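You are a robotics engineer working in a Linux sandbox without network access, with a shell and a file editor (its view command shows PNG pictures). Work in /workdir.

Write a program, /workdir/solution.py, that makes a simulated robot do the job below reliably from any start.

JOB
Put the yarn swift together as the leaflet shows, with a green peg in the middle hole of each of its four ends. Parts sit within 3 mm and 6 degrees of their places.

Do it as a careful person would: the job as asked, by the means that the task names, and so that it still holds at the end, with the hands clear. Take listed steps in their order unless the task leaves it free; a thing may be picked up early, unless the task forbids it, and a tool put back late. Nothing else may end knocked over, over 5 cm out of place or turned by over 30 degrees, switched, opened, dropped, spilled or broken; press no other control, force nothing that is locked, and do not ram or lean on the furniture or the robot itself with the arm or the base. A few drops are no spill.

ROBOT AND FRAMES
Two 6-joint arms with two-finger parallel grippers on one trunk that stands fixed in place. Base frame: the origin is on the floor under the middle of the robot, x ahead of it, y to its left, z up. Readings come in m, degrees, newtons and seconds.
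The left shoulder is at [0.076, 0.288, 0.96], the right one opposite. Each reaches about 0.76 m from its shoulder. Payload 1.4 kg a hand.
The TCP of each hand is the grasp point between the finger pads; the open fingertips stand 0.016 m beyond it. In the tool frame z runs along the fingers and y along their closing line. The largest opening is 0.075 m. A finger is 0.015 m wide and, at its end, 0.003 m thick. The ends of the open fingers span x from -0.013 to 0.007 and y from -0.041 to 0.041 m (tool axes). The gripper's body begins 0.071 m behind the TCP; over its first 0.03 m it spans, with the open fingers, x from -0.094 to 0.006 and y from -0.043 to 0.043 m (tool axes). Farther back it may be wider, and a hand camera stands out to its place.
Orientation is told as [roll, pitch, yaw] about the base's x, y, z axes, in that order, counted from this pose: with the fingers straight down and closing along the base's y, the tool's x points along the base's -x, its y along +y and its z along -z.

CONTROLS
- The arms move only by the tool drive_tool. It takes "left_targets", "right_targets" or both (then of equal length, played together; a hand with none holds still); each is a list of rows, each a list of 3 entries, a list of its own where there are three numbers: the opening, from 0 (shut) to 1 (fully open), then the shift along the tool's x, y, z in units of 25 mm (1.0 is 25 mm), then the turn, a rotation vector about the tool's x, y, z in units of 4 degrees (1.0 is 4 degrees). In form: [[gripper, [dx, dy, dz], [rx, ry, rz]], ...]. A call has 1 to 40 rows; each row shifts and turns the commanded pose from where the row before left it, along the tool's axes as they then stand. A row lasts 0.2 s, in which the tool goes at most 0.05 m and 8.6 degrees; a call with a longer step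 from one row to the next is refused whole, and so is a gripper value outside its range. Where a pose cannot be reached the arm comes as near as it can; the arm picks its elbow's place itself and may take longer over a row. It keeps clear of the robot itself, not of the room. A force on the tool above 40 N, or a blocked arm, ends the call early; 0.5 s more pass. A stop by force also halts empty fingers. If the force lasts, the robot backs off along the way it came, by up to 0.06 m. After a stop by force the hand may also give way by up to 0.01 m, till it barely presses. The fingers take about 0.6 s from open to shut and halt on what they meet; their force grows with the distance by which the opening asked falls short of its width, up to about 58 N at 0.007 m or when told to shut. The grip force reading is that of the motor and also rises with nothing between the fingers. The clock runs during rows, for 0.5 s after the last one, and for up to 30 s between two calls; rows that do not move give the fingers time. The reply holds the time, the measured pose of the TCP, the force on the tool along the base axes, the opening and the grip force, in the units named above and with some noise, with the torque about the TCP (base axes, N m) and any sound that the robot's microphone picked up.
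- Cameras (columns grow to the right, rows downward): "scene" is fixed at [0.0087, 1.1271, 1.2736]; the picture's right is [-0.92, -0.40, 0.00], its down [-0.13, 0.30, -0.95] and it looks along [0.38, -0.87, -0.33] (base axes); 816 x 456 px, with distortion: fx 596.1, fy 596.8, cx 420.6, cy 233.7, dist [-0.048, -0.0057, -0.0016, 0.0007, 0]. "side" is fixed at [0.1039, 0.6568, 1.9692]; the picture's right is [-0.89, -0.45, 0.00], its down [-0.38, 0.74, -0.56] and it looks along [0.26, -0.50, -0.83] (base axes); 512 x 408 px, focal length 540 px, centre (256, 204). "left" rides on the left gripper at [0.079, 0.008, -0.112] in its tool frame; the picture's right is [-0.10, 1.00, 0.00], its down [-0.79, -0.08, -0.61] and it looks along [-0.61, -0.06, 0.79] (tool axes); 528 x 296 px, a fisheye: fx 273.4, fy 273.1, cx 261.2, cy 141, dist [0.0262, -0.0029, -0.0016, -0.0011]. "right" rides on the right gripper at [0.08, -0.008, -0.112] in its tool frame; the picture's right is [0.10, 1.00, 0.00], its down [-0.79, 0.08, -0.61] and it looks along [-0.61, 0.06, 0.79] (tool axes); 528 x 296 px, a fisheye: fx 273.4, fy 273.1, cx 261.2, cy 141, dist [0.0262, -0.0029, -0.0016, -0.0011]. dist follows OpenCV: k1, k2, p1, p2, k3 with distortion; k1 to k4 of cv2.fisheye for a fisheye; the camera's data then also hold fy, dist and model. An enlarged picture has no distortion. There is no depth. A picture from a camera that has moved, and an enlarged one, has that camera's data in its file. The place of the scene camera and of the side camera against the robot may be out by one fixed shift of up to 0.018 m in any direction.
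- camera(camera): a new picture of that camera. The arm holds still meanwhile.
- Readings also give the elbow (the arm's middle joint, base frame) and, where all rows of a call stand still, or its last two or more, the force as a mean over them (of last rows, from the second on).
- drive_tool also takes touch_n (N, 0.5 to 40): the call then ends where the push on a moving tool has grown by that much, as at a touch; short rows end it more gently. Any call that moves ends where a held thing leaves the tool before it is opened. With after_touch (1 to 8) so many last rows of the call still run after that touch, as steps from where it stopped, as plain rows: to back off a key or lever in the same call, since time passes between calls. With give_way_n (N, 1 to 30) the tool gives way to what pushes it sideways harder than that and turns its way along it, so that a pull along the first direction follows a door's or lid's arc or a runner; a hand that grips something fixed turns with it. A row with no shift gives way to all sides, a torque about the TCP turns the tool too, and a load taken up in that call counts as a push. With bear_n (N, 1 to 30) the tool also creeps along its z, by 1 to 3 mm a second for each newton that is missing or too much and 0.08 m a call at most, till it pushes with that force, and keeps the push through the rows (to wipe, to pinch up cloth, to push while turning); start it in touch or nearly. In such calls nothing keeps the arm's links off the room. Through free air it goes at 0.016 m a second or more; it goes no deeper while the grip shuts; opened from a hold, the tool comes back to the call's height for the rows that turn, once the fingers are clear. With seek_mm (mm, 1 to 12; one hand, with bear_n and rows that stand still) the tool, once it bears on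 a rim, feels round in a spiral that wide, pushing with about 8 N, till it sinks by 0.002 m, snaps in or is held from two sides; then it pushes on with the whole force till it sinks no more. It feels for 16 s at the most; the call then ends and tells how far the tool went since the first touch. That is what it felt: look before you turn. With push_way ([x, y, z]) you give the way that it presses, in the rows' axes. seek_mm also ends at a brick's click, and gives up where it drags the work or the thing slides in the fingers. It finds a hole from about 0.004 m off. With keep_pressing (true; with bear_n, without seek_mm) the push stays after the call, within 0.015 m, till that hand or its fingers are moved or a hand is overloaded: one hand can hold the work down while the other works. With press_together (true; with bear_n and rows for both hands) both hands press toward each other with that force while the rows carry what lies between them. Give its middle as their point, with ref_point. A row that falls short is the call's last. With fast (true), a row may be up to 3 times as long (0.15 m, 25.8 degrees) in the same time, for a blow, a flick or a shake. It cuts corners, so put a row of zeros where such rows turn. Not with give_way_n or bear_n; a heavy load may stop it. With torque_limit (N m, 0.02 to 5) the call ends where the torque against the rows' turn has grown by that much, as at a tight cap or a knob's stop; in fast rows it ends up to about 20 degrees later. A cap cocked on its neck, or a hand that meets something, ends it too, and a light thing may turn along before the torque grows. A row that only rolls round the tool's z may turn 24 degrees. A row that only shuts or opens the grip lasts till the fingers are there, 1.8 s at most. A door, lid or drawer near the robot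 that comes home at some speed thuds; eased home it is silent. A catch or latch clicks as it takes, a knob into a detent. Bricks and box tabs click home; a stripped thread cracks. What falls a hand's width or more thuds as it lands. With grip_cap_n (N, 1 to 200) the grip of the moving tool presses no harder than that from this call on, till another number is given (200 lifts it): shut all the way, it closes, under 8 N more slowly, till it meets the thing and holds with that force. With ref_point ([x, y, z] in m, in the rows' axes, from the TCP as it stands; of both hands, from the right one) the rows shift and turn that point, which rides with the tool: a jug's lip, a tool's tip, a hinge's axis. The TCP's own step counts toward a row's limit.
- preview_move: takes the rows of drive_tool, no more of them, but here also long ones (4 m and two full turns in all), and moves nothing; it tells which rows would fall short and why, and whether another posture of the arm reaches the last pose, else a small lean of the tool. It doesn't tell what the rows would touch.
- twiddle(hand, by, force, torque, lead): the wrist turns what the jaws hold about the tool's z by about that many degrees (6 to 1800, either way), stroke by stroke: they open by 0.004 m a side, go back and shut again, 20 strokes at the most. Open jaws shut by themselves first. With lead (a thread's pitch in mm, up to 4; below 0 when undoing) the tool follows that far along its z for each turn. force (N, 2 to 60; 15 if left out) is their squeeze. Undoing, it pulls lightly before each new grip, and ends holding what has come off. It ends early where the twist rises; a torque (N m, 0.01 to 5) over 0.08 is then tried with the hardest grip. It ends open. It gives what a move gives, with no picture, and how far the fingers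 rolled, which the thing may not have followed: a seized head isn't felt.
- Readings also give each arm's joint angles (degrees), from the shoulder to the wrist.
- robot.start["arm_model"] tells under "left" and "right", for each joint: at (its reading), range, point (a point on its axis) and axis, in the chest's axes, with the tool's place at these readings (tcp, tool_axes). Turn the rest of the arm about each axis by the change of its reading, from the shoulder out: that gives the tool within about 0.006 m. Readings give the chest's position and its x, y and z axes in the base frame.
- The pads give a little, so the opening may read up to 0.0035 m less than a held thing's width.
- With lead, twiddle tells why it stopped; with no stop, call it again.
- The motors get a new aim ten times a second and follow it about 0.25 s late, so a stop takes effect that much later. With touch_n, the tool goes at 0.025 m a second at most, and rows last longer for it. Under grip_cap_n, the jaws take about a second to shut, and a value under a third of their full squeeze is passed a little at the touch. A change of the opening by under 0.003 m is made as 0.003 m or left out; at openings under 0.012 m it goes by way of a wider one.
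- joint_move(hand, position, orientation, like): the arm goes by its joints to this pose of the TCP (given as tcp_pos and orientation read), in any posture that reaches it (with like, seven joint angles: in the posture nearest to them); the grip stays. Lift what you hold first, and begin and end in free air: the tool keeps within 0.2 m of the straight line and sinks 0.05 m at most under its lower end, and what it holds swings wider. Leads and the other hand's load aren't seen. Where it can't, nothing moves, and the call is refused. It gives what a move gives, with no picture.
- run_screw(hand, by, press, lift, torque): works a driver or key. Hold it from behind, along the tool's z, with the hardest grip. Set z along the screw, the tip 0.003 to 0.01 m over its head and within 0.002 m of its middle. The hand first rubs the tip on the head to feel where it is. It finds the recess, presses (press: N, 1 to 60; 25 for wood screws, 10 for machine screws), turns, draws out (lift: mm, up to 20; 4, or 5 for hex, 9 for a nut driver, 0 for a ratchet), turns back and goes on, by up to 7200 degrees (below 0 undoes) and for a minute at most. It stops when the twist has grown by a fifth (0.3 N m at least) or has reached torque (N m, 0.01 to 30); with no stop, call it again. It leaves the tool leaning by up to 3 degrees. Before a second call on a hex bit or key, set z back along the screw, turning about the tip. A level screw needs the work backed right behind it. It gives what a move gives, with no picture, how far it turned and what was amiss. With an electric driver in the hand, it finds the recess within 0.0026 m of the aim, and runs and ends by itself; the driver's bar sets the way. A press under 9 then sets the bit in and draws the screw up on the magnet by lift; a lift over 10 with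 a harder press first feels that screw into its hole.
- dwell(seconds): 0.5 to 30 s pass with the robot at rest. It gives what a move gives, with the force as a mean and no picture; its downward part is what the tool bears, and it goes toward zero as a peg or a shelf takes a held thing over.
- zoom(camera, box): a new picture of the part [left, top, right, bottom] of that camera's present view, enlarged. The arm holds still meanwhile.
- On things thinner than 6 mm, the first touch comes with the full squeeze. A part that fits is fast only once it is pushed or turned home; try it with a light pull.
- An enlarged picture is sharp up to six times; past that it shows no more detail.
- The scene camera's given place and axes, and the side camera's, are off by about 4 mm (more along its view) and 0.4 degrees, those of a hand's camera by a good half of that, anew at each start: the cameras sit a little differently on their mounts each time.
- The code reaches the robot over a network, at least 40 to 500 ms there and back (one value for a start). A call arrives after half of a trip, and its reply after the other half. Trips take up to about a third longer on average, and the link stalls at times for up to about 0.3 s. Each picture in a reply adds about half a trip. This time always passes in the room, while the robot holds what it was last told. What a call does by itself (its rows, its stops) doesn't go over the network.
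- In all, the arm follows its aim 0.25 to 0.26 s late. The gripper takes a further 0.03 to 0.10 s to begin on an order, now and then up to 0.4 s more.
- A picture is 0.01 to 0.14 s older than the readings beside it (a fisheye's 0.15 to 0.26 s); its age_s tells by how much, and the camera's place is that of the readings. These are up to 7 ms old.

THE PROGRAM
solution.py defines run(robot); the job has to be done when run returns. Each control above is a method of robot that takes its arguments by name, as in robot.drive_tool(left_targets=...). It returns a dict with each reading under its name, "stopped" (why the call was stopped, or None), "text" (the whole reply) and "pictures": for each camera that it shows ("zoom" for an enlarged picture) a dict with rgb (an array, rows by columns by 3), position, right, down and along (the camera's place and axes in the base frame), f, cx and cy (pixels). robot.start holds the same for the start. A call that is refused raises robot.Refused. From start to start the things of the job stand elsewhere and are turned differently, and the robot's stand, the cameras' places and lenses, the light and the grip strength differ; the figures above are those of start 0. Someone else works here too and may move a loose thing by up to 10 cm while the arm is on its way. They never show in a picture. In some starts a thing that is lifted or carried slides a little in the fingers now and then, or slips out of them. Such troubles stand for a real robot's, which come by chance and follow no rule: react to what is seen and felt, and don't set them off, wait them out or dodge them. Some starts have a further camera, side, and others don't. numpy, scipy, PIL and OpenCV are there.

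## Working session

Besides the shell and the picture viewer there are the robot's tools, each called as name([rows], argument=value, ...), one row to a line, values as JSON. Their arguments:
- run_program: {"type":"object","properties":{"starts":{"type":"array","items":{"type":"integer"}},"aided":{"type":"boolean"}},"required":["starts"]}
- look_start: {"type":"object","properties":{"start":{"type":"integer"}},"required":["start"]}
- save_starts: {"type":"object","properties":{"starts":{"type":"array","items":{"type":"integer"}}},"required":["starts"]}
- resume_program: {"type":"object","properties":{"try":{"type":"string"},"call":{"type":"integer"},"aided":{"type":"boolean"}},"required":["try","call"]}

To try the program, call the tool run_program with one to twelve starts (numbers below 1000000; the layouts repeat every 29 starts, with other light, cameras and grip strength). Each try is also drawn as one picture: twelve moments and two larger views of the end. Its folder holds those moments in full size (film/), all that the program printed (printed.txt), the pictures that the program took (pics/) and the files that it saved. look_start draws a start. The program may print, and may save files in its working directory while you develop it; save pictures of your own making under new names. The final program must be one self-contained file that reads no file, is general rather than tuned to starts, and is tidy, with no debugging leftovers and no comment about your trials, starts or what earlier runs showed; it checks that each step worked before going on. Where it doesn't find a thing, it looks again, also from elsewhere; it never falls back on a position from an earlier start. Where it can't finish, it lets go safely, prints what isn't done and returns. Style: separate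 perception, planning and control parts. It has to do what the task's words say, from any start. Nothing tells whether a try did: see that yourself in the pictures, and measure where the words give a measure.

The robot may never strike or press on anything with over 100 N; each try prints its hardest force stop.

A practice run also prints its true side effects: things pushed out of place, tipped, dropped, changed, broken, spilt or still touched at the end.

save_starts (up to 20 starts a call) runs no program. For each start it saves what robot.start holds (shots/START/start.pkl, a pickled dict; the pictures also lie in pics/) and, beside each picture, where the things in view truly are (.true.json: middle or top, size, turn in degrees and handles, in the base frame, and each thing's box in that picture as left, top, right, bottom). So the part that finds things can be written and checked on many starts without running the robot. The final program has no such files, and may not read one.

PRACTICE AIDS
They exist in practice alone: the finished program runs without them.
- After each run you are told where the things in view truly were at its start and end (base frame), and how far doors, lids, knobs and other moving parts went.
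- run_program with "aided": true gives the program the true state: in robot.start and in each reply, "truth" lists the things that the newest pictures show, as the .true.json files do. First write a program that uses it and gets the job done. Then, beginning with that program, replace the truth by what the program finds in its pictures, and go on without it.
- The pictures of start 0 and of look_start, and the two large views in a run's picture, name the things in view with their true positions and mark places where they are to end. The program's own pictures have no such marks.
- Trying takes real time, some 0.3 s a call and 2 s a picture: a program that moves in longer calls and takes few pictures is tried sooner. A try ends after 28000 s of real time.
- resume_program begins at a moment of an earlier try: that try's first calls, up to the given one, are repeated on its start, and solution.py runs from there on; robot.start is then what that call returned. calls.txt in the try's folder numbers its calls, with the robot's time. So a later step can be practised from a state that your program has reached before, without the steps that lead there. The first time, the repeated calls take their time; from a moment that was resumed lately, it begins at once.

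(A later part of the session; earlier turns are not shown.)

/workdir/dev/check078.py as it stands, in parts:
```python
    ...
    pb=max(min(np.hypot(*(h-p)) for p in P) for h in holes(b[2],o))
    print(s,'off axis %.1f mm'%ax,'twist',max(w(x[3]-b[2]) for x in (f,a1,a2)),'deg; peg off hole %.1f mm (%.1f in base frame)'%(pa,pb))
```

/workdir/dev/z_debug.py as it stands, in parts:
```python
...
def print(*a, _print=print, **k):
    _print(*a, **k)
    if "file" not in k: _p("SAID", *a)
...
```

View /workdir/runs/078_start234/film.png

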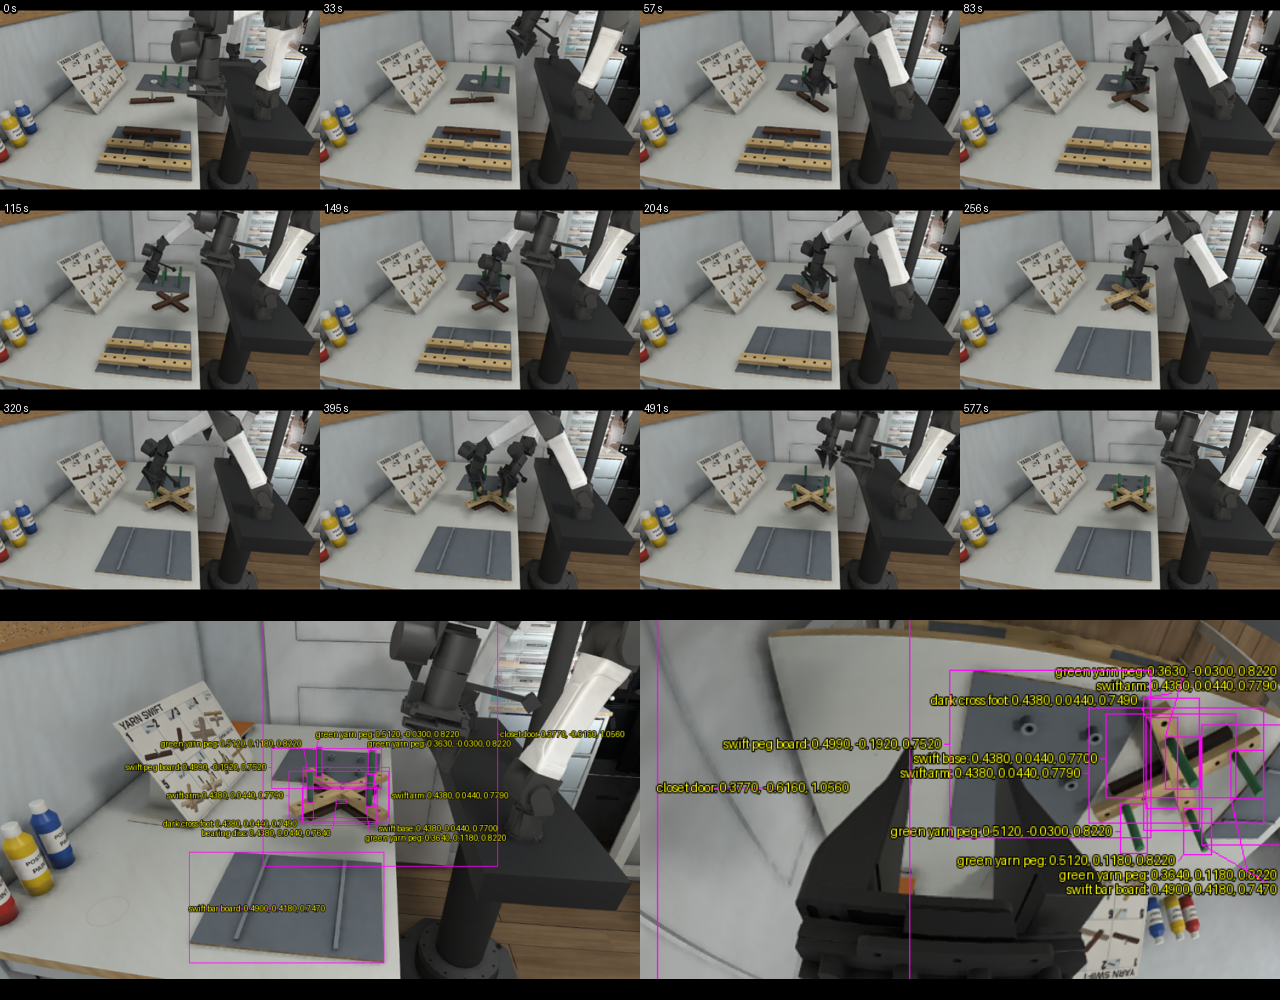

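View /workdir/runs/078_start237/film.png

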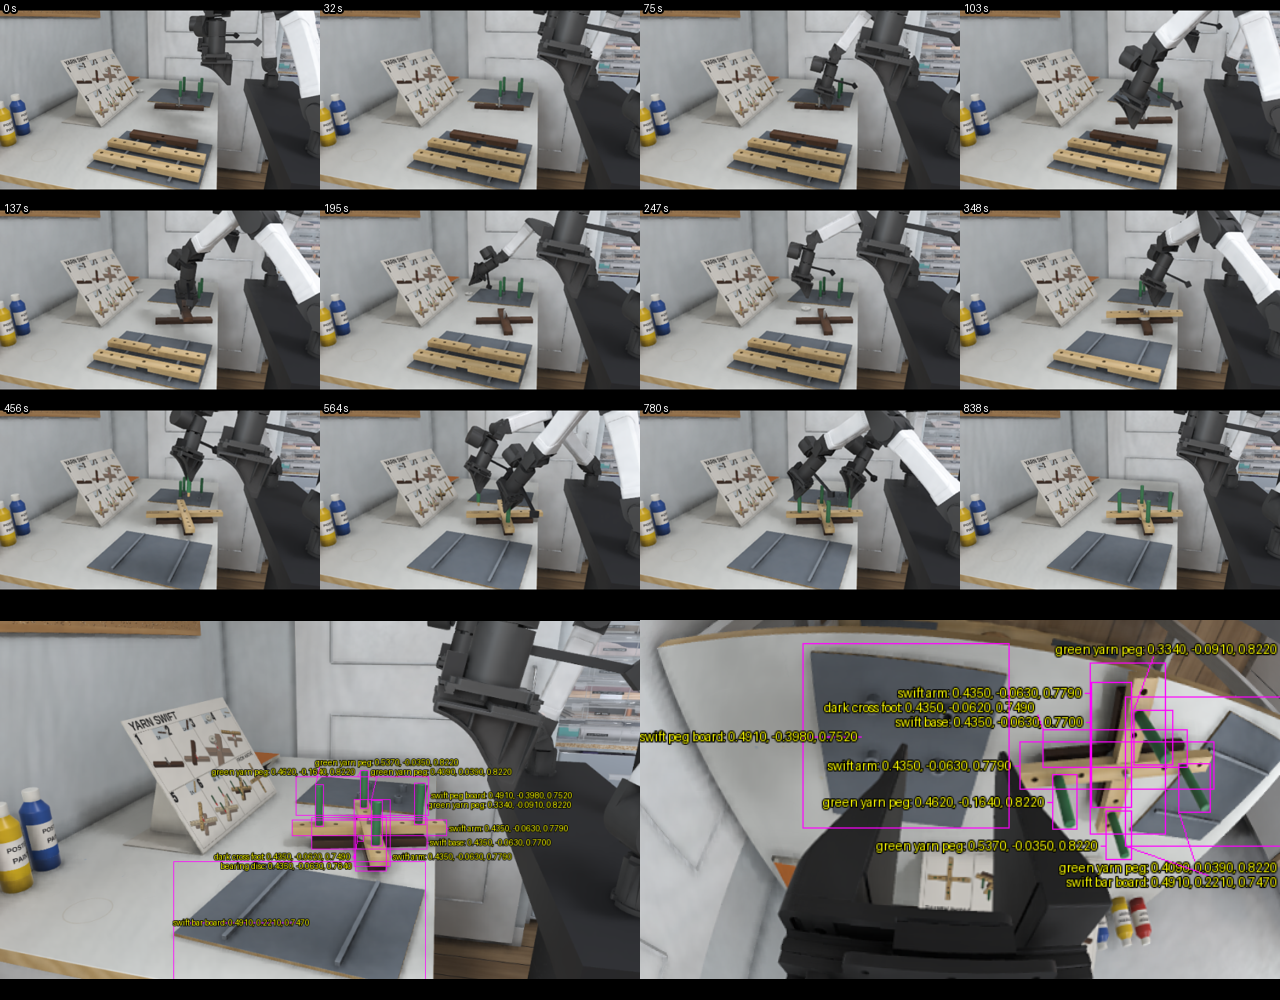

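run_program(starts=[242,243,244,245,246,247,248,249,250,251])

```text
start 242: the program ran to its end; ended at 521 s after 358 calls; force stops 0; side effects: none; picture: runs/079_start242/film.png
truly, at the start (base frame, m): swift base middle [0.35, -0.062, 0.77], turned -98.0 degrees; dark cross foot middle [0.388, 0.149, 0.763], turned 1.0 degrees; bearing disc middle [0.538, -0.352, 0.752], turned 51.0 degrees; swift arm middle [0.387, 0.229, 0.763], turned 1.0 degrees; swift arm middle [0.386, 0.309, 0.763], turned 1.0 degrees; green yarn peg middle [0.32, -0.353, 0.798], turned -85.0 degrees; green yarn peg middle [0.329, -0.452, 0.798], turned -85.0 degrees; green yarn peg middle [0.419, -0.344, 0.798], turned -85.0 degrees; green yarn peg middle [0.428, -0.444, 0.798], turned -85.0 degrees; swift bar board middle [0.387, 0.229, 0.747], turned -89.0 degrees; swift peg board middle [0.425, -0.404, 0.752], turned -85.0 degrees
truly, at the end (base frame, m): swift base middle [0.351, -0.063, 0.77], turned -98.0 degrees; dark cross foot middle [0.351, -0.063, 0.749], turned -8.0 degrees; bearing disc middle [0.351, -0.063, 0.764], turned 117.0 degrees; swift arm middle [0.351, -0.064, 0.779], turned -97.0 degrees; swift arm middle [0.351, -0.064, 0.779], turned -7.0 degrees; green yarn peg middle [0.247, -0.051, 0.822], turned -79.0 degrees; green yarn peg middle [0.338, -0.168, 0.822], turned -34.0 degrees; green yarn peg middle [0.364, 0.04, 0.822], turned -32.0 degrees; green yarn peg middle [0.455, -0.077, 0.822], turned -32.0 degrees; swift bar board middle [0.387, 0.229, 0.747], turned -89.0 degrees; swift peg board middle [0.424, -0.403, 0.752], turned -85.0 degrees
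truly, parts that move: closet door slides from 0 (shut) to 880 (open) mm: 880 at the start, 880 to 880 on the way, 880 at the end
The yarn swift is together.

start 243: the program ran to its end; ended at 655 s after 458 calls; force stops 0; side effects: none; picture: runs/079_start243/film.png
truly, at the start (base frame, m): swift base middle [0.575, -0.043, 0.77], turned -118.0 degrees; dark cross foot middle [0.569, 0.204, 0.763], turned 4.0 degrees; bearing disc middle [0.775, -0.391, 0.746], turned 41.0 degrees; swift arm middle [0.563, 0.283, 0.763], turned 4.0 degrees; swift arm middle [0.558, 0.363, 0.763], turned 4.0 degrees; green yarn peg middle [0.442, -0.311, 0.798], turned -92.0 degrees; green yarn peg middle [0.439, -0.411, 0.798], turned -92.0 degrees; green yarn peg middle [0.542, -0.315, 0.798], turned -92.0 degrees; green yarn peg middle [0.539, -0.415, 0.798], turned -92.0 degrees; closet door middle [0.427, -0.766, 1.056], slid to 0.88 (shut 0.0, open 0.88); swift bar board middle [0.563, 0.283, 0.747], turned -86.0 degrees; swift peg board middle [0.54, -0.375, 0.752], turned -92.0 degrees
truly, at the end (base frame, m): swift base middle [0.5, -0.047, 0.77], turned -179.0 degrees; dark cross foot middle [0.499, -0.047, 0.749], turned -89.0 degrees; bearing disc middle [0.5, -0.047, 0.764], turned 86.0 degrees; swift arm middle [0.5, -0.048, 0.779], turned 0.0 degrees; swift arm middle [0.5, -0.048, 0.779], turned -90.0 degrees; green yarn peg middle [0.499, 0.057, 0.822], turned -48.0 degrees; green yarn peg middle [0.605, -0.047, 0.822], turned -32.0 degrees; green yarn peg middle [0.395, -0.048, 0.822], turned -46.0 degrees; green yarn peg middle [0.5, -0.152, 0.822], turned -57.0 degrees; swift peg board middle [0.538, -0.374, 0.752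], turned -92.0 degrees; swift bar board middle [0.563, 0.283, 0.747], turned -86.0 degrees
truly, parts that move: closet door slides from 0 (shut) to 880 (open) mm: 880 at the start, 880 to 880 on the way, 880 at the end
Trying again: the third peg is not where it was.
The yarn swift is together.

start 244: the program ran to its end; ended at 536 s after 372 calls; force stops 0; side effects: none; picture: runs/079_start244/film.png
truly, at the start (base frame, m): swift base middle [0.438, 0.038, 0.77], turned 10.0 degrees; dark cross foot middle [0.436, 0.238, 0.763], turned 0.0 degrees; bearing disc middle [0.606, -0.195, 0.752], turned 154.0 degrees; swift arm middle [0.435, 0.318, 0.763], turned 0.0 degrees; swift arm middle [0.434, 0.398, 0.763], turned 0.0 degrees; green yarn peg middle [0.355, -0.269, 0.798], turned -85.0 degrees; green yarn peg middle [0.363, -0.369, 0.798], turned -85.0 degrees; green yarn peg middle [0.455, -0.261, 0.798], turned -85.0 degrees; green yarn peg middle [0.463, -0.361, 0.798], turned -85.0 degrees; swift peg board middle [0.459, -0.321, 0.752], turned -85.0 degrees; swift bar board middle [0.435, 0.318, 0.747], turned -90.0 degrees
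truly, at the end (base frame, m): swift base middle [0.438, 0.039, 0.77], turned 10.0 degrees; dark cross foot middle [0.438, 0.038, 0.749], turned -80.0 degrees; bearing disc middle [0.439, 0.039, 0.764], turned -153.0 degrees; swift arm middle [0.438, 0.038, 0.779], turned 10.0 degrees; swift arm middle [0.438, 0.039, 0.779], turned -80.0 degrees; green yarn peg middle [0.542, 0.057, 0.822], turned 1.0 degrees; green yarn peg middle [0.456, -0.065, 0.822], turned -49.0 degrees; green yarn peg middle [0.42, 0.142, 0.822], turned -1.0 degrees; green yarn peg middle [0.335, 0.019, 0.822], turned -1.0 degrees; swift bar board middle [0.435, 0.318, 0.747], turned -90.0 degrees; swift peg board middle [0.457, -0.321, 0.752], turned -85.0 degrees; closet door middle [0.327, -0.716, 1.056], slid to 0.88 (shut 0.0, open 0.88)
truly, parts that move: closet door slides from 0 (shut) to 880 (open) mm: 880 at the start, 880 to 880 on the way, 880 at the end
The yarn swift is together.

start 245: the program ran to its end; ended at 615 s after 382 calls; force stops 0; side effects: none; picture: runs/079_start245/film.png
truly, at the start (base frame, m): swift base middle [0.446, 0.01, 0.77], turned 0.0 degrees; dark cross foot middle [0.488, 0.238, 0.763], turned 2.0 degrees; bearing disc middle [0.609, -0.168, 0.749], turned -88.0 degrees; swift arm middle [0.469, 0.337, 0.763], turned -173.0 degrees; swift arm middle [0.483, 0.398, 0.763], turned 2.0 degrees; green yarn peg middle [0.417, -0.242, 0.798], turned -93.0 degrees; green yarn peg middle [0.412, -0.342, 0.798], turned -93.0 degrees; green yarn peg middle [0.517, -0.247, 0.798], turned -93.0 degrees; green yarn peg middle [0.512, -0.347, 0.798], turned -93.0 degrees; swift peg board middle [0.514, -0.307, 0.752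], turned -93.0 degrees; swift bar board middle [0.486, 0.318, 0.747], turned -88.0 degrees
truly, at the end (base frame, m): swift base middle [0.447, 0.01, 0.77], turned 0.0 degrees; dark cross foot middle [0.447, 0.009, 0.749], turned -90.0 degrees; bearing disc middle [0.448, 0.01, 0.764], turned -102.0 degrees; swift arm middle [0.447, 0.009, 0.779], turned 180.0 degrees; swift arm middle [0.447, 0.009, 0.779], turned -90.0 degrees; green yarn peg middle [0.448, 0.114, 0.822], turned -60.0 degrees; green yarn peg middle [0.552, 0.008, 0.822], turned -64.0 degrees; green yarn peg middle [0.342, 0.01, 0.822], turned -46.0 degrees; green yarn peg middle [0.446, -0.096, 0.822], turned -63.0 degrees; swift bar board middle [0.486, 0.318, 0.747], turned -89.0 degrees; swift peg board middle [0.513, -0.307, 0.752], turned -93.0 degrees; closet door middle [0.377, -0.716, 1.056], slid to 0.88 (shut 0.0, open 0.88)
truly, parts that move: closet door slides from 0 (shut) to 880 (open) mm: 880 at the start, 880 to 880 on the way, 880 at the end
The yarn swift is together.

start 246: the program ran to its end; ended at 600 s after 429 calls; force stops 0; side effects: none; picture: runs/079_start246/film.png
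truly, at the start (base frame, m): swift base middle [0.497, 0.041, 0.77], turned -12.0 degrees; dark cross foot middle [0.495, 0.349, 0.763], turned 2.0 degrees; bearing disc middle [0.669, -0.235, 0.752], turned -48.0 degrees; swift arm middle [0.492, 0.429, 0.763], turned 2.0 degrees; swift arm middle [0.489, 0.509, 0.763], turned 2.0 degrees; green yarn peg middle [0.41, -0.138, 0.798], turned -92.0 degrees; green yarn peg middle [0.407, -0.238, 0.798], turned -92.0 degrees; green yarn peg middle [0.51, -0.141, 0.798], turned -92.0 degrees; green yarn peg middle [0.507, -0.241, 0.798], turned -92.0 degrees; closet door middle [0.377, -0.616, 1.056], slid to 0.88 (shut 0.0, open 0.88); swift bar board middle [0.492, 0.429, 0.747], turned -88.0 degrees; swift peg board middle [0.508, -0.201, 0.752], turned -92.0 degrees
truly, at the end (base frame, m): swift base middle [0.438, 0.045, 0.77], turned -45.0 degrees; dark cross foot middle [0.438, 0.045, 0.749], turned 45.0 degrees; bearing disc middle [0.438, 0.045, 0.764], turned 57.0 degrees; swift arm middle [0.438, 0.045, 0.779], turned -45.0 degrees; swift arm middle [0.438, 0.045, 0.779], turned 45.0 degrees; green yarn peg middle [0.512, 0.12, 0.822], turned -60.0 degrees; green yarn peg middle [0.513, -0.029, 0.822], turned -72.0 degrees; green yarn peg middle [0.363, 0.119, 0.822], turned -60.0 degrees; green yarn peg middle [0.364, -0.03, 0.822], turned -30.0 degrees; closet door middle [0.377, -0.616, 1.056], slid to 0.88 (shut 0.0, open 0.88); swift bar board middle [0.492, 0.429, 0.747], turned -88.0 degrees; swift peg board middle [0.507, -0.201, 0.752], turned -92.0 degrees
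truly, parts that move: closet door slides from 0 (shut) to 880 (open) mm: 880 at the start, 880 to 880 on the way, 880 at the end
Trying again: the left hand was stopped (stopped in row 7 (left hand): the held thing left the tool; the commanded pose is now the measured one).
The yarn swift is together.

start 247: the program ran to its end; ended at 592 s after 419 calls; force stops 0; side effects: none; picture: runs/079_start247/film.png
truly, at the start (base frame, m): swift base middle [0.457, 0.047, 0.77], turned 34.0 degrees; dark cross foot middle [0.448, 0.243, 0.763], turned 5.0 degrees; bearing disc middle [0.66, -0.242, 0.746], turned 127.0 degrees; swift arm middle [0.417, 0.33, 0.763], turned 11.0 degrees; swift arm middle [0.433, 0.403, 0.763], turned 5.0 degrees; green yarn peg middle [0.355, -0.255, 0.798], turned -90.0 degrees; green yarn peg middle [0.355, -0.355, 0.798], turned -90.0 degrees; green yarn peg middle [0.455, -0.255, 0.798], turned -90.0 degrees; green yarn peg middle [0.455, -0.355, 0.798], turned -90.0 degrees; swift peg board middle [0.455, -0.315, 0.752], turned -90.0 degrees; swift bar board middle [0.441, 0.323, 0.747], turned -85.0 degrees
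truly, at the end (base frame, m): swift base middle [0.393, -0.03, 0.77], turned 0.0 degrees; dark cross foot middle [0.394, -0.03, 0.749], turned -90.0 degrees; bearing disc middle [0.394, -0.03, 0.764], turned 172.0 degrees; swift arm middle [0.394, -0.03, 0.779], turned -2.0 degrees; swift arm middle [0.393, -0.03, 0.779], turned -92.0 degrees; green yarn peg middle [0.396, 0.075, 0.822], turned -62.0 degrees; green yarn peg middle [0.391, -0.135, 0.822], turned -45.0 degrees; green yarn peg middle [0.498, -0.033, 0.822], turned -57.0 degrees; green yarn peg middle [0.288, -0.027, 0.822], turned -30.0 degrees; swift peg board middle [0.453, -0.315, 0.752], turned -90.0 degrees; swift bar board middle [0.441, 0.323, 0.747], turned -85.0 degrees; closet door middle [0.327, -0.716, 1.056], slid to 0.88 (shut 0.0, open 0.88)
truly, parts that move: closet door slides from 0 (shut) to 880 (open) mm: 880 at the start, 880 to 880 on the way, 880 at the end
The yarn swift is together.

start 248: the program ran to its end; ended at 729 s after 394 calls; force stops 0; side effects: none; picture: runs/079_start248/film.png
truly, at the start (base frame, m): swift base middle [0.466, 0.01, 0.77], turned -158.0 degrees; dark cross foot middle [0.402, 0.288, 0.763], turned 5.0 degrees; bearing disc middle [0.549, -0.11, 0.746], turned 18.0 degrees; swift arm middle [0.503, 0.375, 0.762], turned -1.0 degrees; swift arm middle [0.389, 0.448, 0.763], turned 5.0 degrees; green yarn peg middle [0.305, -0.205, 0.798], turned -90.0 degrees; green yarn peg middle [0.305, -0.305, 0.798], turned -90.0 degrees; green yarn peg middle [0.405, -0.205, 0.798], turned -90.0 degrees; green yarn peg middle [0.405, -0.305, 0.798], turned -90.0 degrees; closet door middle [0.277, -0.666, 1.056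], slid to 0.88 (shut 0.0, open 0.88); swift bar board middle [0.396, 0.368, 0.747], turned -85.0 degrees; swift peg board middle [0.405, -0.265, 0.752], turned -90.0 degrees
truly, at the end (base frame, m): swift base middle [0.364, 0.017, 0.77], turned -90.0 degrees; dark cross foot middle [0.364, 0.017, 0.749], turned 0.0 degrees; bearing disc middle [0.364, 0.017, 0.764], turned 0.0 degrees; swift arm middle [0.364, 0.017, 0.779], turned -90.0 degrees; swift arm middle [0.364, 0.017, 0.779], turned 0.0 degrees; green yarn peg middle [0.259, 0.018, 0.822], turned 13.0 degrees; green yarn peg middle [0.364, -0.088, 0.822], turned -55.0 degrees; green yarn peg middle [0.365, 0.123, 0.822], turned -44.0 degrees; green yarn peg middle [0.469, 0.017, 0.822], turned -29.0 degrees; swift bar board middle [0.396, 0.368, 0.747], turned -85.0 degrees; closet door middle [0.277, -0.666, 1.056], slid to 0.88 (shut 0.0, open 0.88); swift peg board middle [0.403, -0.266, 0.752], turned -90.0 degrees
truly, parts that move: closet door slides from 0 (shut) to 880 (open) mm: 880 at the start, 880 to 880 on the way, 880 at the end
The yarn swift is together.

start 249: the program ran to its end; ended at 703 s after 410 calls; force stops 0; side effects: none; picture: runs/079_start249/film.png
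truly, at the start (base frame, m): swift base middle [0.598, 0.077, 0.77], turned -75.0 degrees; dark cross foot middle [0.528, 0.355, 0.763], turned 14.0 degrees; bearing disc middle [0.655, -0.209, 0.752], turned 101.0 degrees; swift arm middle [0.508, 0.433, 0.763], turned 14.0 degrees; swift arm middle [0.488, 0.51, 0.763], turned 14.0 degrees; green yarn peg middle [0.396, -0.145, 0.798], turned -93.0 degrees; green yarn peg middle [0.39, -0.245, 0.798], turned -93.0 degrees; green yarn peg middle [0.496, -0.151, 0.798], turned -93.0 degrees; green yarn peg middle [0.49, -0.251, 0.798], turned -93.0 degrees; swift peg board middle [0.492, -0.211, 0.752], turned -93.0 degrees; swift bar board middle [0.508, 0.433, 0.747], turned -76.0 degrees
truly, at the end (base frame, m): swift base middle [0.421, 0.047, 0.77], turned -45.0 degrees; dark cross foot middle [0.42, 0.047, 0.749], turned 45.0 degrees; bearing disc middle [0.421, 0.047, 0.764], turned 132.0 degrees; swift arm middle [0.421, 0.047, 0.779], turned -45.0 degrees; swift arm middle [0.421, 0.047, 0.779], turned 45.0 degrees; green yarn peg middle [0.346, 0.121, 0.822], turned -65.0 degrees; green yarn peg middle [0.495, -0.027, 0.822], turned -79.0 degrees; green yarn peg middle [0.495, 0.122, 0.822], turned -47.0 degrees; green yarn peg middle [0.346, -0.027, 0.822], turned -38.0 degrees; closet door middle [0.377, -0.616, 1.056], slid to 0.88 (shut 0.0, open 0.88); swift peg board middle [0.491, -0.213, 0.752], turned -93.0 degrees; swift bar board middle [0.508, 0.433, 0.747], turned -76.0 degrees
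truly, parts that move: closet door slides from 0 (shut) to 880 (open) mm: 880 at the start, 880 to 880 on the way, 880 at the end
The yarn swift is together.

start 250: the program ran to its end; ended at 562 s after 390 calls; force stops 0; side effects: none; picture: runs/079_start250/film.png
truly, at the start (base frame, m): swift base middle [0.512, 0.088, 0.77], turned 123.0 degrees; dark cross foot middle [0.465, 0.332, 0.763], turned 4.0 degrees; bearing disc middle [0.548, -0.249, 0.752], turned 4.0 degrees; swift arm middle [0.459, 0.412, 0.763], turned 4.0 degrees; swift arm middle [0.454, 0.491, 0.763], turned 4.0 degrees; green yarn peg middle [0.373, -0.153, 0.798], turned -96.0 degrees; green yarn peg middle [0.362, -0.252, 0.798], turned -96.0 degrees; green yarn peg middle [0.473, -0.164, 0.798], turned -96.0 degrees; green yarn peg middle [0.462, -0.263, 0.798], turned -96.0 degrees; closet door middle [0.327, -0.616, 1.056], slid to 0.88 (shut 0.0, open 0.88); swift bar board middle [0.459, 0.412, 0.747], turned -86.0 degrees; swift peg board middle [0.466, -0.223, 0.752], turned -96.0 degrees
truly, at the end (base frame, m): swift base middle [0.405, 0.048, 0.77], turned 120.0 degrees; dark cross foot middle [0.405, 0.048, 0.749], turned 30.0 degrees; bearing disc middle [0.405, 0.048, 0.764], turned 32.0 degrees; swift arm middle [0.405, 0.048, 0.779], turned -60.0 degrees; swift arm middle [0.405, 0.048, 0.779], turned 30.0 degrees; green yarn peg middle [0.352, 0.139, 0.822], turned -68.0 degrees; green yarn peg middle [0.459, -0.043, 0.822], turned -78.0 degrees; green yarn peg middle [0.496, 0.101, 0.822], turned -50.0 degrees; green yarn peg middle [0.315, -0.004, 0.822], turned -51.0 degrees; closet door middle [0.327, -0.616, 1.056],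 slid to 0.88 (shut 0.0, open 0.88); swift bar board middle [0.459, 0.412, 0.747], turned -86.0 degrees; swift peg board middle [0.465, -0.224, 0.752], turned -96.0 degrees
truly, parts that move: closet door slides from 0 (shut) to 880 (open) mm: 880 at the start, 880 to 880 on the way, 880 at the end
The yarn swift is together.

start 251: the program ran to its end; ended at 609 s after 392 calls; force stops 0; side effects: none; picture: runs/079_start251/film.png
truly, at the start (base frame, m): swift base middle [0.494, -0.077, 0.77], turned 89.0 degrees; dark cross foot middle [0.434, 0.187, 0.763], turned 2.0 degrees; bearing disc middle [0.515, -0.339, 0.752], turned -178.0 degrees; swift arm middle [0.431, 0.267, 0.763], turned 2.0 degrees; swift arm middle [0.428, 0.347, 0.763], turned 2.0 degrees; green yarn peg middle [0.35, -0.306, 0.798], turned -93.0 degrees; green yarn peg middle [0.346, -0.406, 0.798], turned -93.0 degrees; green yarn peg middle [0.45, -0.31, 0.798], turned -93.0 degrees; green yarn peg middle [0.446, -0.41, 0.798], turned -93.0 degrees; closet door middle [0.327, -0.766, 1.056], slid to 0.88 (shut 0.0, open 0.88); swift bar board middle [0.431, 0.267, 0.747], turned -88.0 degrees; swift peg board middle [0.447, -0.37, 0.752], turned -93.0 degrees
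truly, at the end (base frame, m): swift base middle [0.386, -0.06, 0.77], turned 1.0 degrees; dark cross foot middle [0.386, -0.06, 0.749], turned -89.0 degrees; bearing disc middle [0.386, -0.06, 0.764], turned -71.0 degrees; swift arm middle [0.386, -0.06, 0.779], turned -1.0 degrees; swift arm middle [0.386, -0.06, 0.779], turned -91.0 degrees; green yarn peg middle [0.387, 0.045, 0.822], turned -43.0 degrees; green yarn peg middle [0.384, -0.165, 0.822], turned -48.0 degrees; green yarn peg middle [0.491, -0.061, 0.822], turned -59.0 degrees; green yarn peg middle [0.281, -0.058, 0.822], turned -48.0 degrees; swift peg board middle [0.446, -0.37, 0.752], turned -93.0 degrees; swift bar board middle [0.431, 0.267, 0.747], turned -88.0 degrees; closet door middle [0.327, -0.766, 1.056], slid to 0.88 (shut 0.0, open 0.88)
truly, parts that move: closet door slides from 0 (shut) to 880 (open) mm: 880 at the start, 880 to 880 on the way, 880 at the end
The yarn swift is together.
```

```bash
cd /workdir; python3 - <<'E'
import numpy as np, glob, cv2
D={242:[(351,-63,-98),(351,-63,749,-8),(351,-63,764),(351,-64,779,-97),(351,-64,779,-7),(247,-51),(338,-168),(364,40),(455,-77)],
243:[(500,-47,-179),(499,-47,749,-89),(500,-47,764),(500,-48,779,0),(500,-48,779,-90),(499,57),(605,-47),(395,-48),(500,-152)],
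244:[(438,39,10),(438,38,749,-80),(439,39,764),(438,38,779,10),(438,39,779,-80),(542,57),(456,-65),(420,142),(335,19)],
245:[(447,10,0),(447,9,749,-90),(448,10,764),(447,9,779,180),(447,9,779,-90),(448,114),(552,8),(342,10),(446,-96)],
246:[(438,45,-45),(438,45,749,45),(438,45,764),(438,45,779,-45),(438,45,779,45),(512,120),(513,-29),(363,119),(364,-30)],
247:[(393,-30,0),(394,-30,749,-90),(394,-30,764),(394,-30,779,-2),(393,-30,779,-92),(396,75),(391,-135),(498,-33),(288,-27)],
248:[(364,17,-90),(364,17,749,0),(364,17,764),(364,17,779,-90),(364,17,779,0),(259,18),(364,-88),(365,123),(469,17)],
249:[(421,47,-45),(420,47,749,45),(421,47,764),(421,47,779,-45),(421,47,779,45),(346,121),(495,-27),(495,122),(346,-27)],
250:[(405,48,120),(405,48,749,30),(405,48,764),(405,48,779,-60),(405,48,779,30),(352,139),(459,-43),(496,101),(315,-4)],
251:[(386,-60,1),(386,-60,749,-89),(386,-60,764),(386,-60,779,-1),(386,-60,779,-91),(387,45),(384,-165),(491,-61),(281,-58)]}
w=lambda a:abs((a+45)%90-45)
for s,(b,f,d,a1,a2,*P) in D.items():
    o=np.array(b[:2]); ax=max(np.hypot(*(np.array(p[:2])-o)) for p in (f,d,a1,a2))
    holes=[np.array(a1[:2])+105*np.array([np.cos(t),np.sin(t)]) for t in np.radians(a1[3]+np.arange(4)*90)]
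    print(s,'off axis %.1f'%ax,'twist',max(w(x[3]-b[2]) for x in (f,a1,a2)),'peg off hole %.1f'%max(min(np.hypot(*(h-p)) for p in P) for h in holes))
tiles=[]
for f in sorted(glob.glob('runs/07[89]_start*')):
    im=cv2.imread(sorted(glob.glob(f+'/film/*.png'))[-1]); h,wd=im.shape[:2]
    im=cv2.resize(im[int(.12*h):int(.8*h),int(.3*wd):int(.78*wd)],(320,255)); cv2.putText(im,f[-3:],(4,18),0,0.6,(0,255,255),2); tiles.append(im)
cv2.imwrite('pics/ends_078_079.png',np.vstack([np.hstack(tiles[i:i+5]) for i in range(0,20,5)]))
E
md5sum solution.py runs/079_start251/solution.py; for s in 078_start234 079_start246; do echo == $s; head -c 300 runs/$s/calls.txt; echo; grep -n -i "stop\|left the" runs/$s/calls.txt | head -3 | cut -c1-200; done
```

```text
242 off axis 1.0 twist 1 peg off hole 0.3
243 off axis 1.0 twist 1 peg off hole 1.0
244 off axis 1.0 twist 0 peg off hole 1.0
245 off axis 1.0 twist 0 peg off hole 1.0
246 off axis 0.0 twist 0 peg off hole 0.8
247 off axis 1.0 twist 2 peg off hole 1.7
248 off axis 0.0 twist 0 peg off hole 1.4
249 off axis 1.0 twist 0 peg off hole 0.8
250 off axis 0.0 twist 0 peg off hole 1.5
251 off axis 0.0 twist 2 peg off hole 0.8
13abe83a8377869588c621f6678c6331  solution.py
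13abe83a8377869588c621f6678c6331  runs/079_start251/solution.py
== 078_start234
1 2.0 s drive_tool
2 4.7 s drive_tool
3 4.8 s zoom
4 10.4 s drive_tool
5 12.2 s drive_tool
6 12.3 s zoom
7 18.5 s drive_tool
8 21.8 s drive_tool
9 21.9 s zoom
10 26.6 s drive_tool
11 30.1 s drive_tool
12 30.2 s zoom
13 33.2 s drive_tool
14 37.2 s drive_tool
15 37.3 s zoom
16 39.8 s drive_tool
17 39.
== 079_start246
1 3.0 s drive_tool
2 5.6 s drive_tool
3 5.6 s zoom
4 10.5 s drive_tool
5 12.3 s drive_tool
6 12.3 s zoom
7 17.7 s drive_tool
8 20.9 s drive_tool
9 21.0 s zoom
10 26.2 s drive_tool
11 29.6 s drive_tool
12 29.6 s zoom
13 33.8 s drive_tool
14 36.2 s drive_tool
15 36.3 s zoom
16 39.4 s drive_tool
17 41.
```

View /workdir/pics/ends_078_079.png

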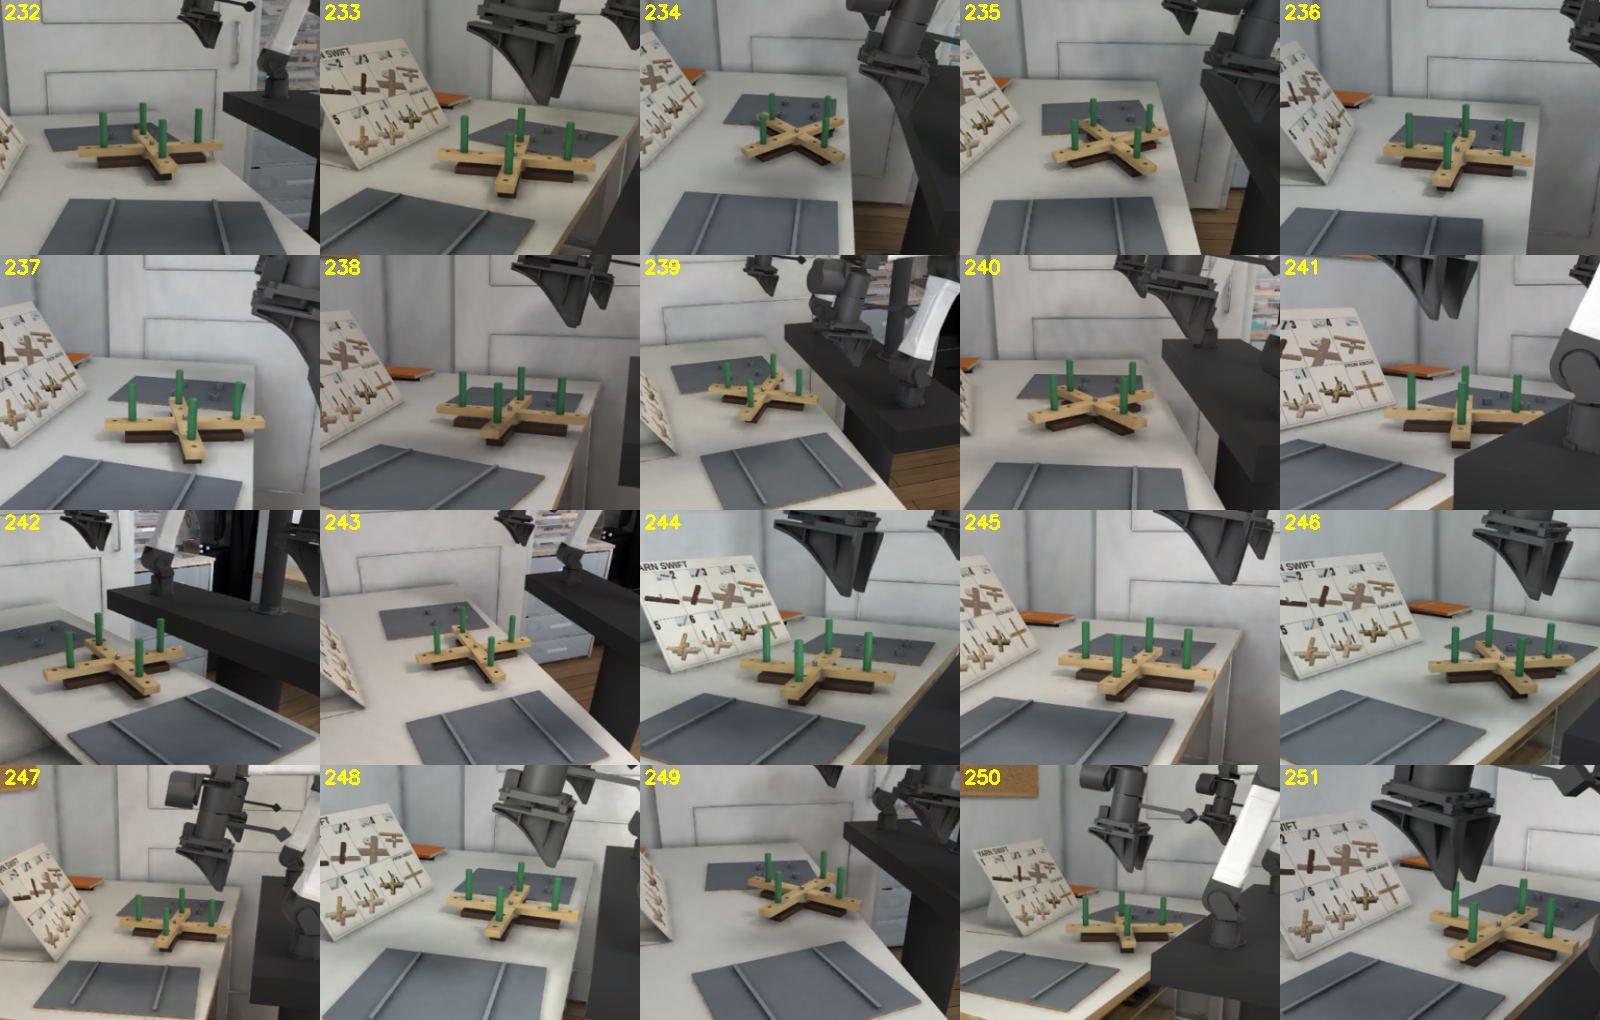

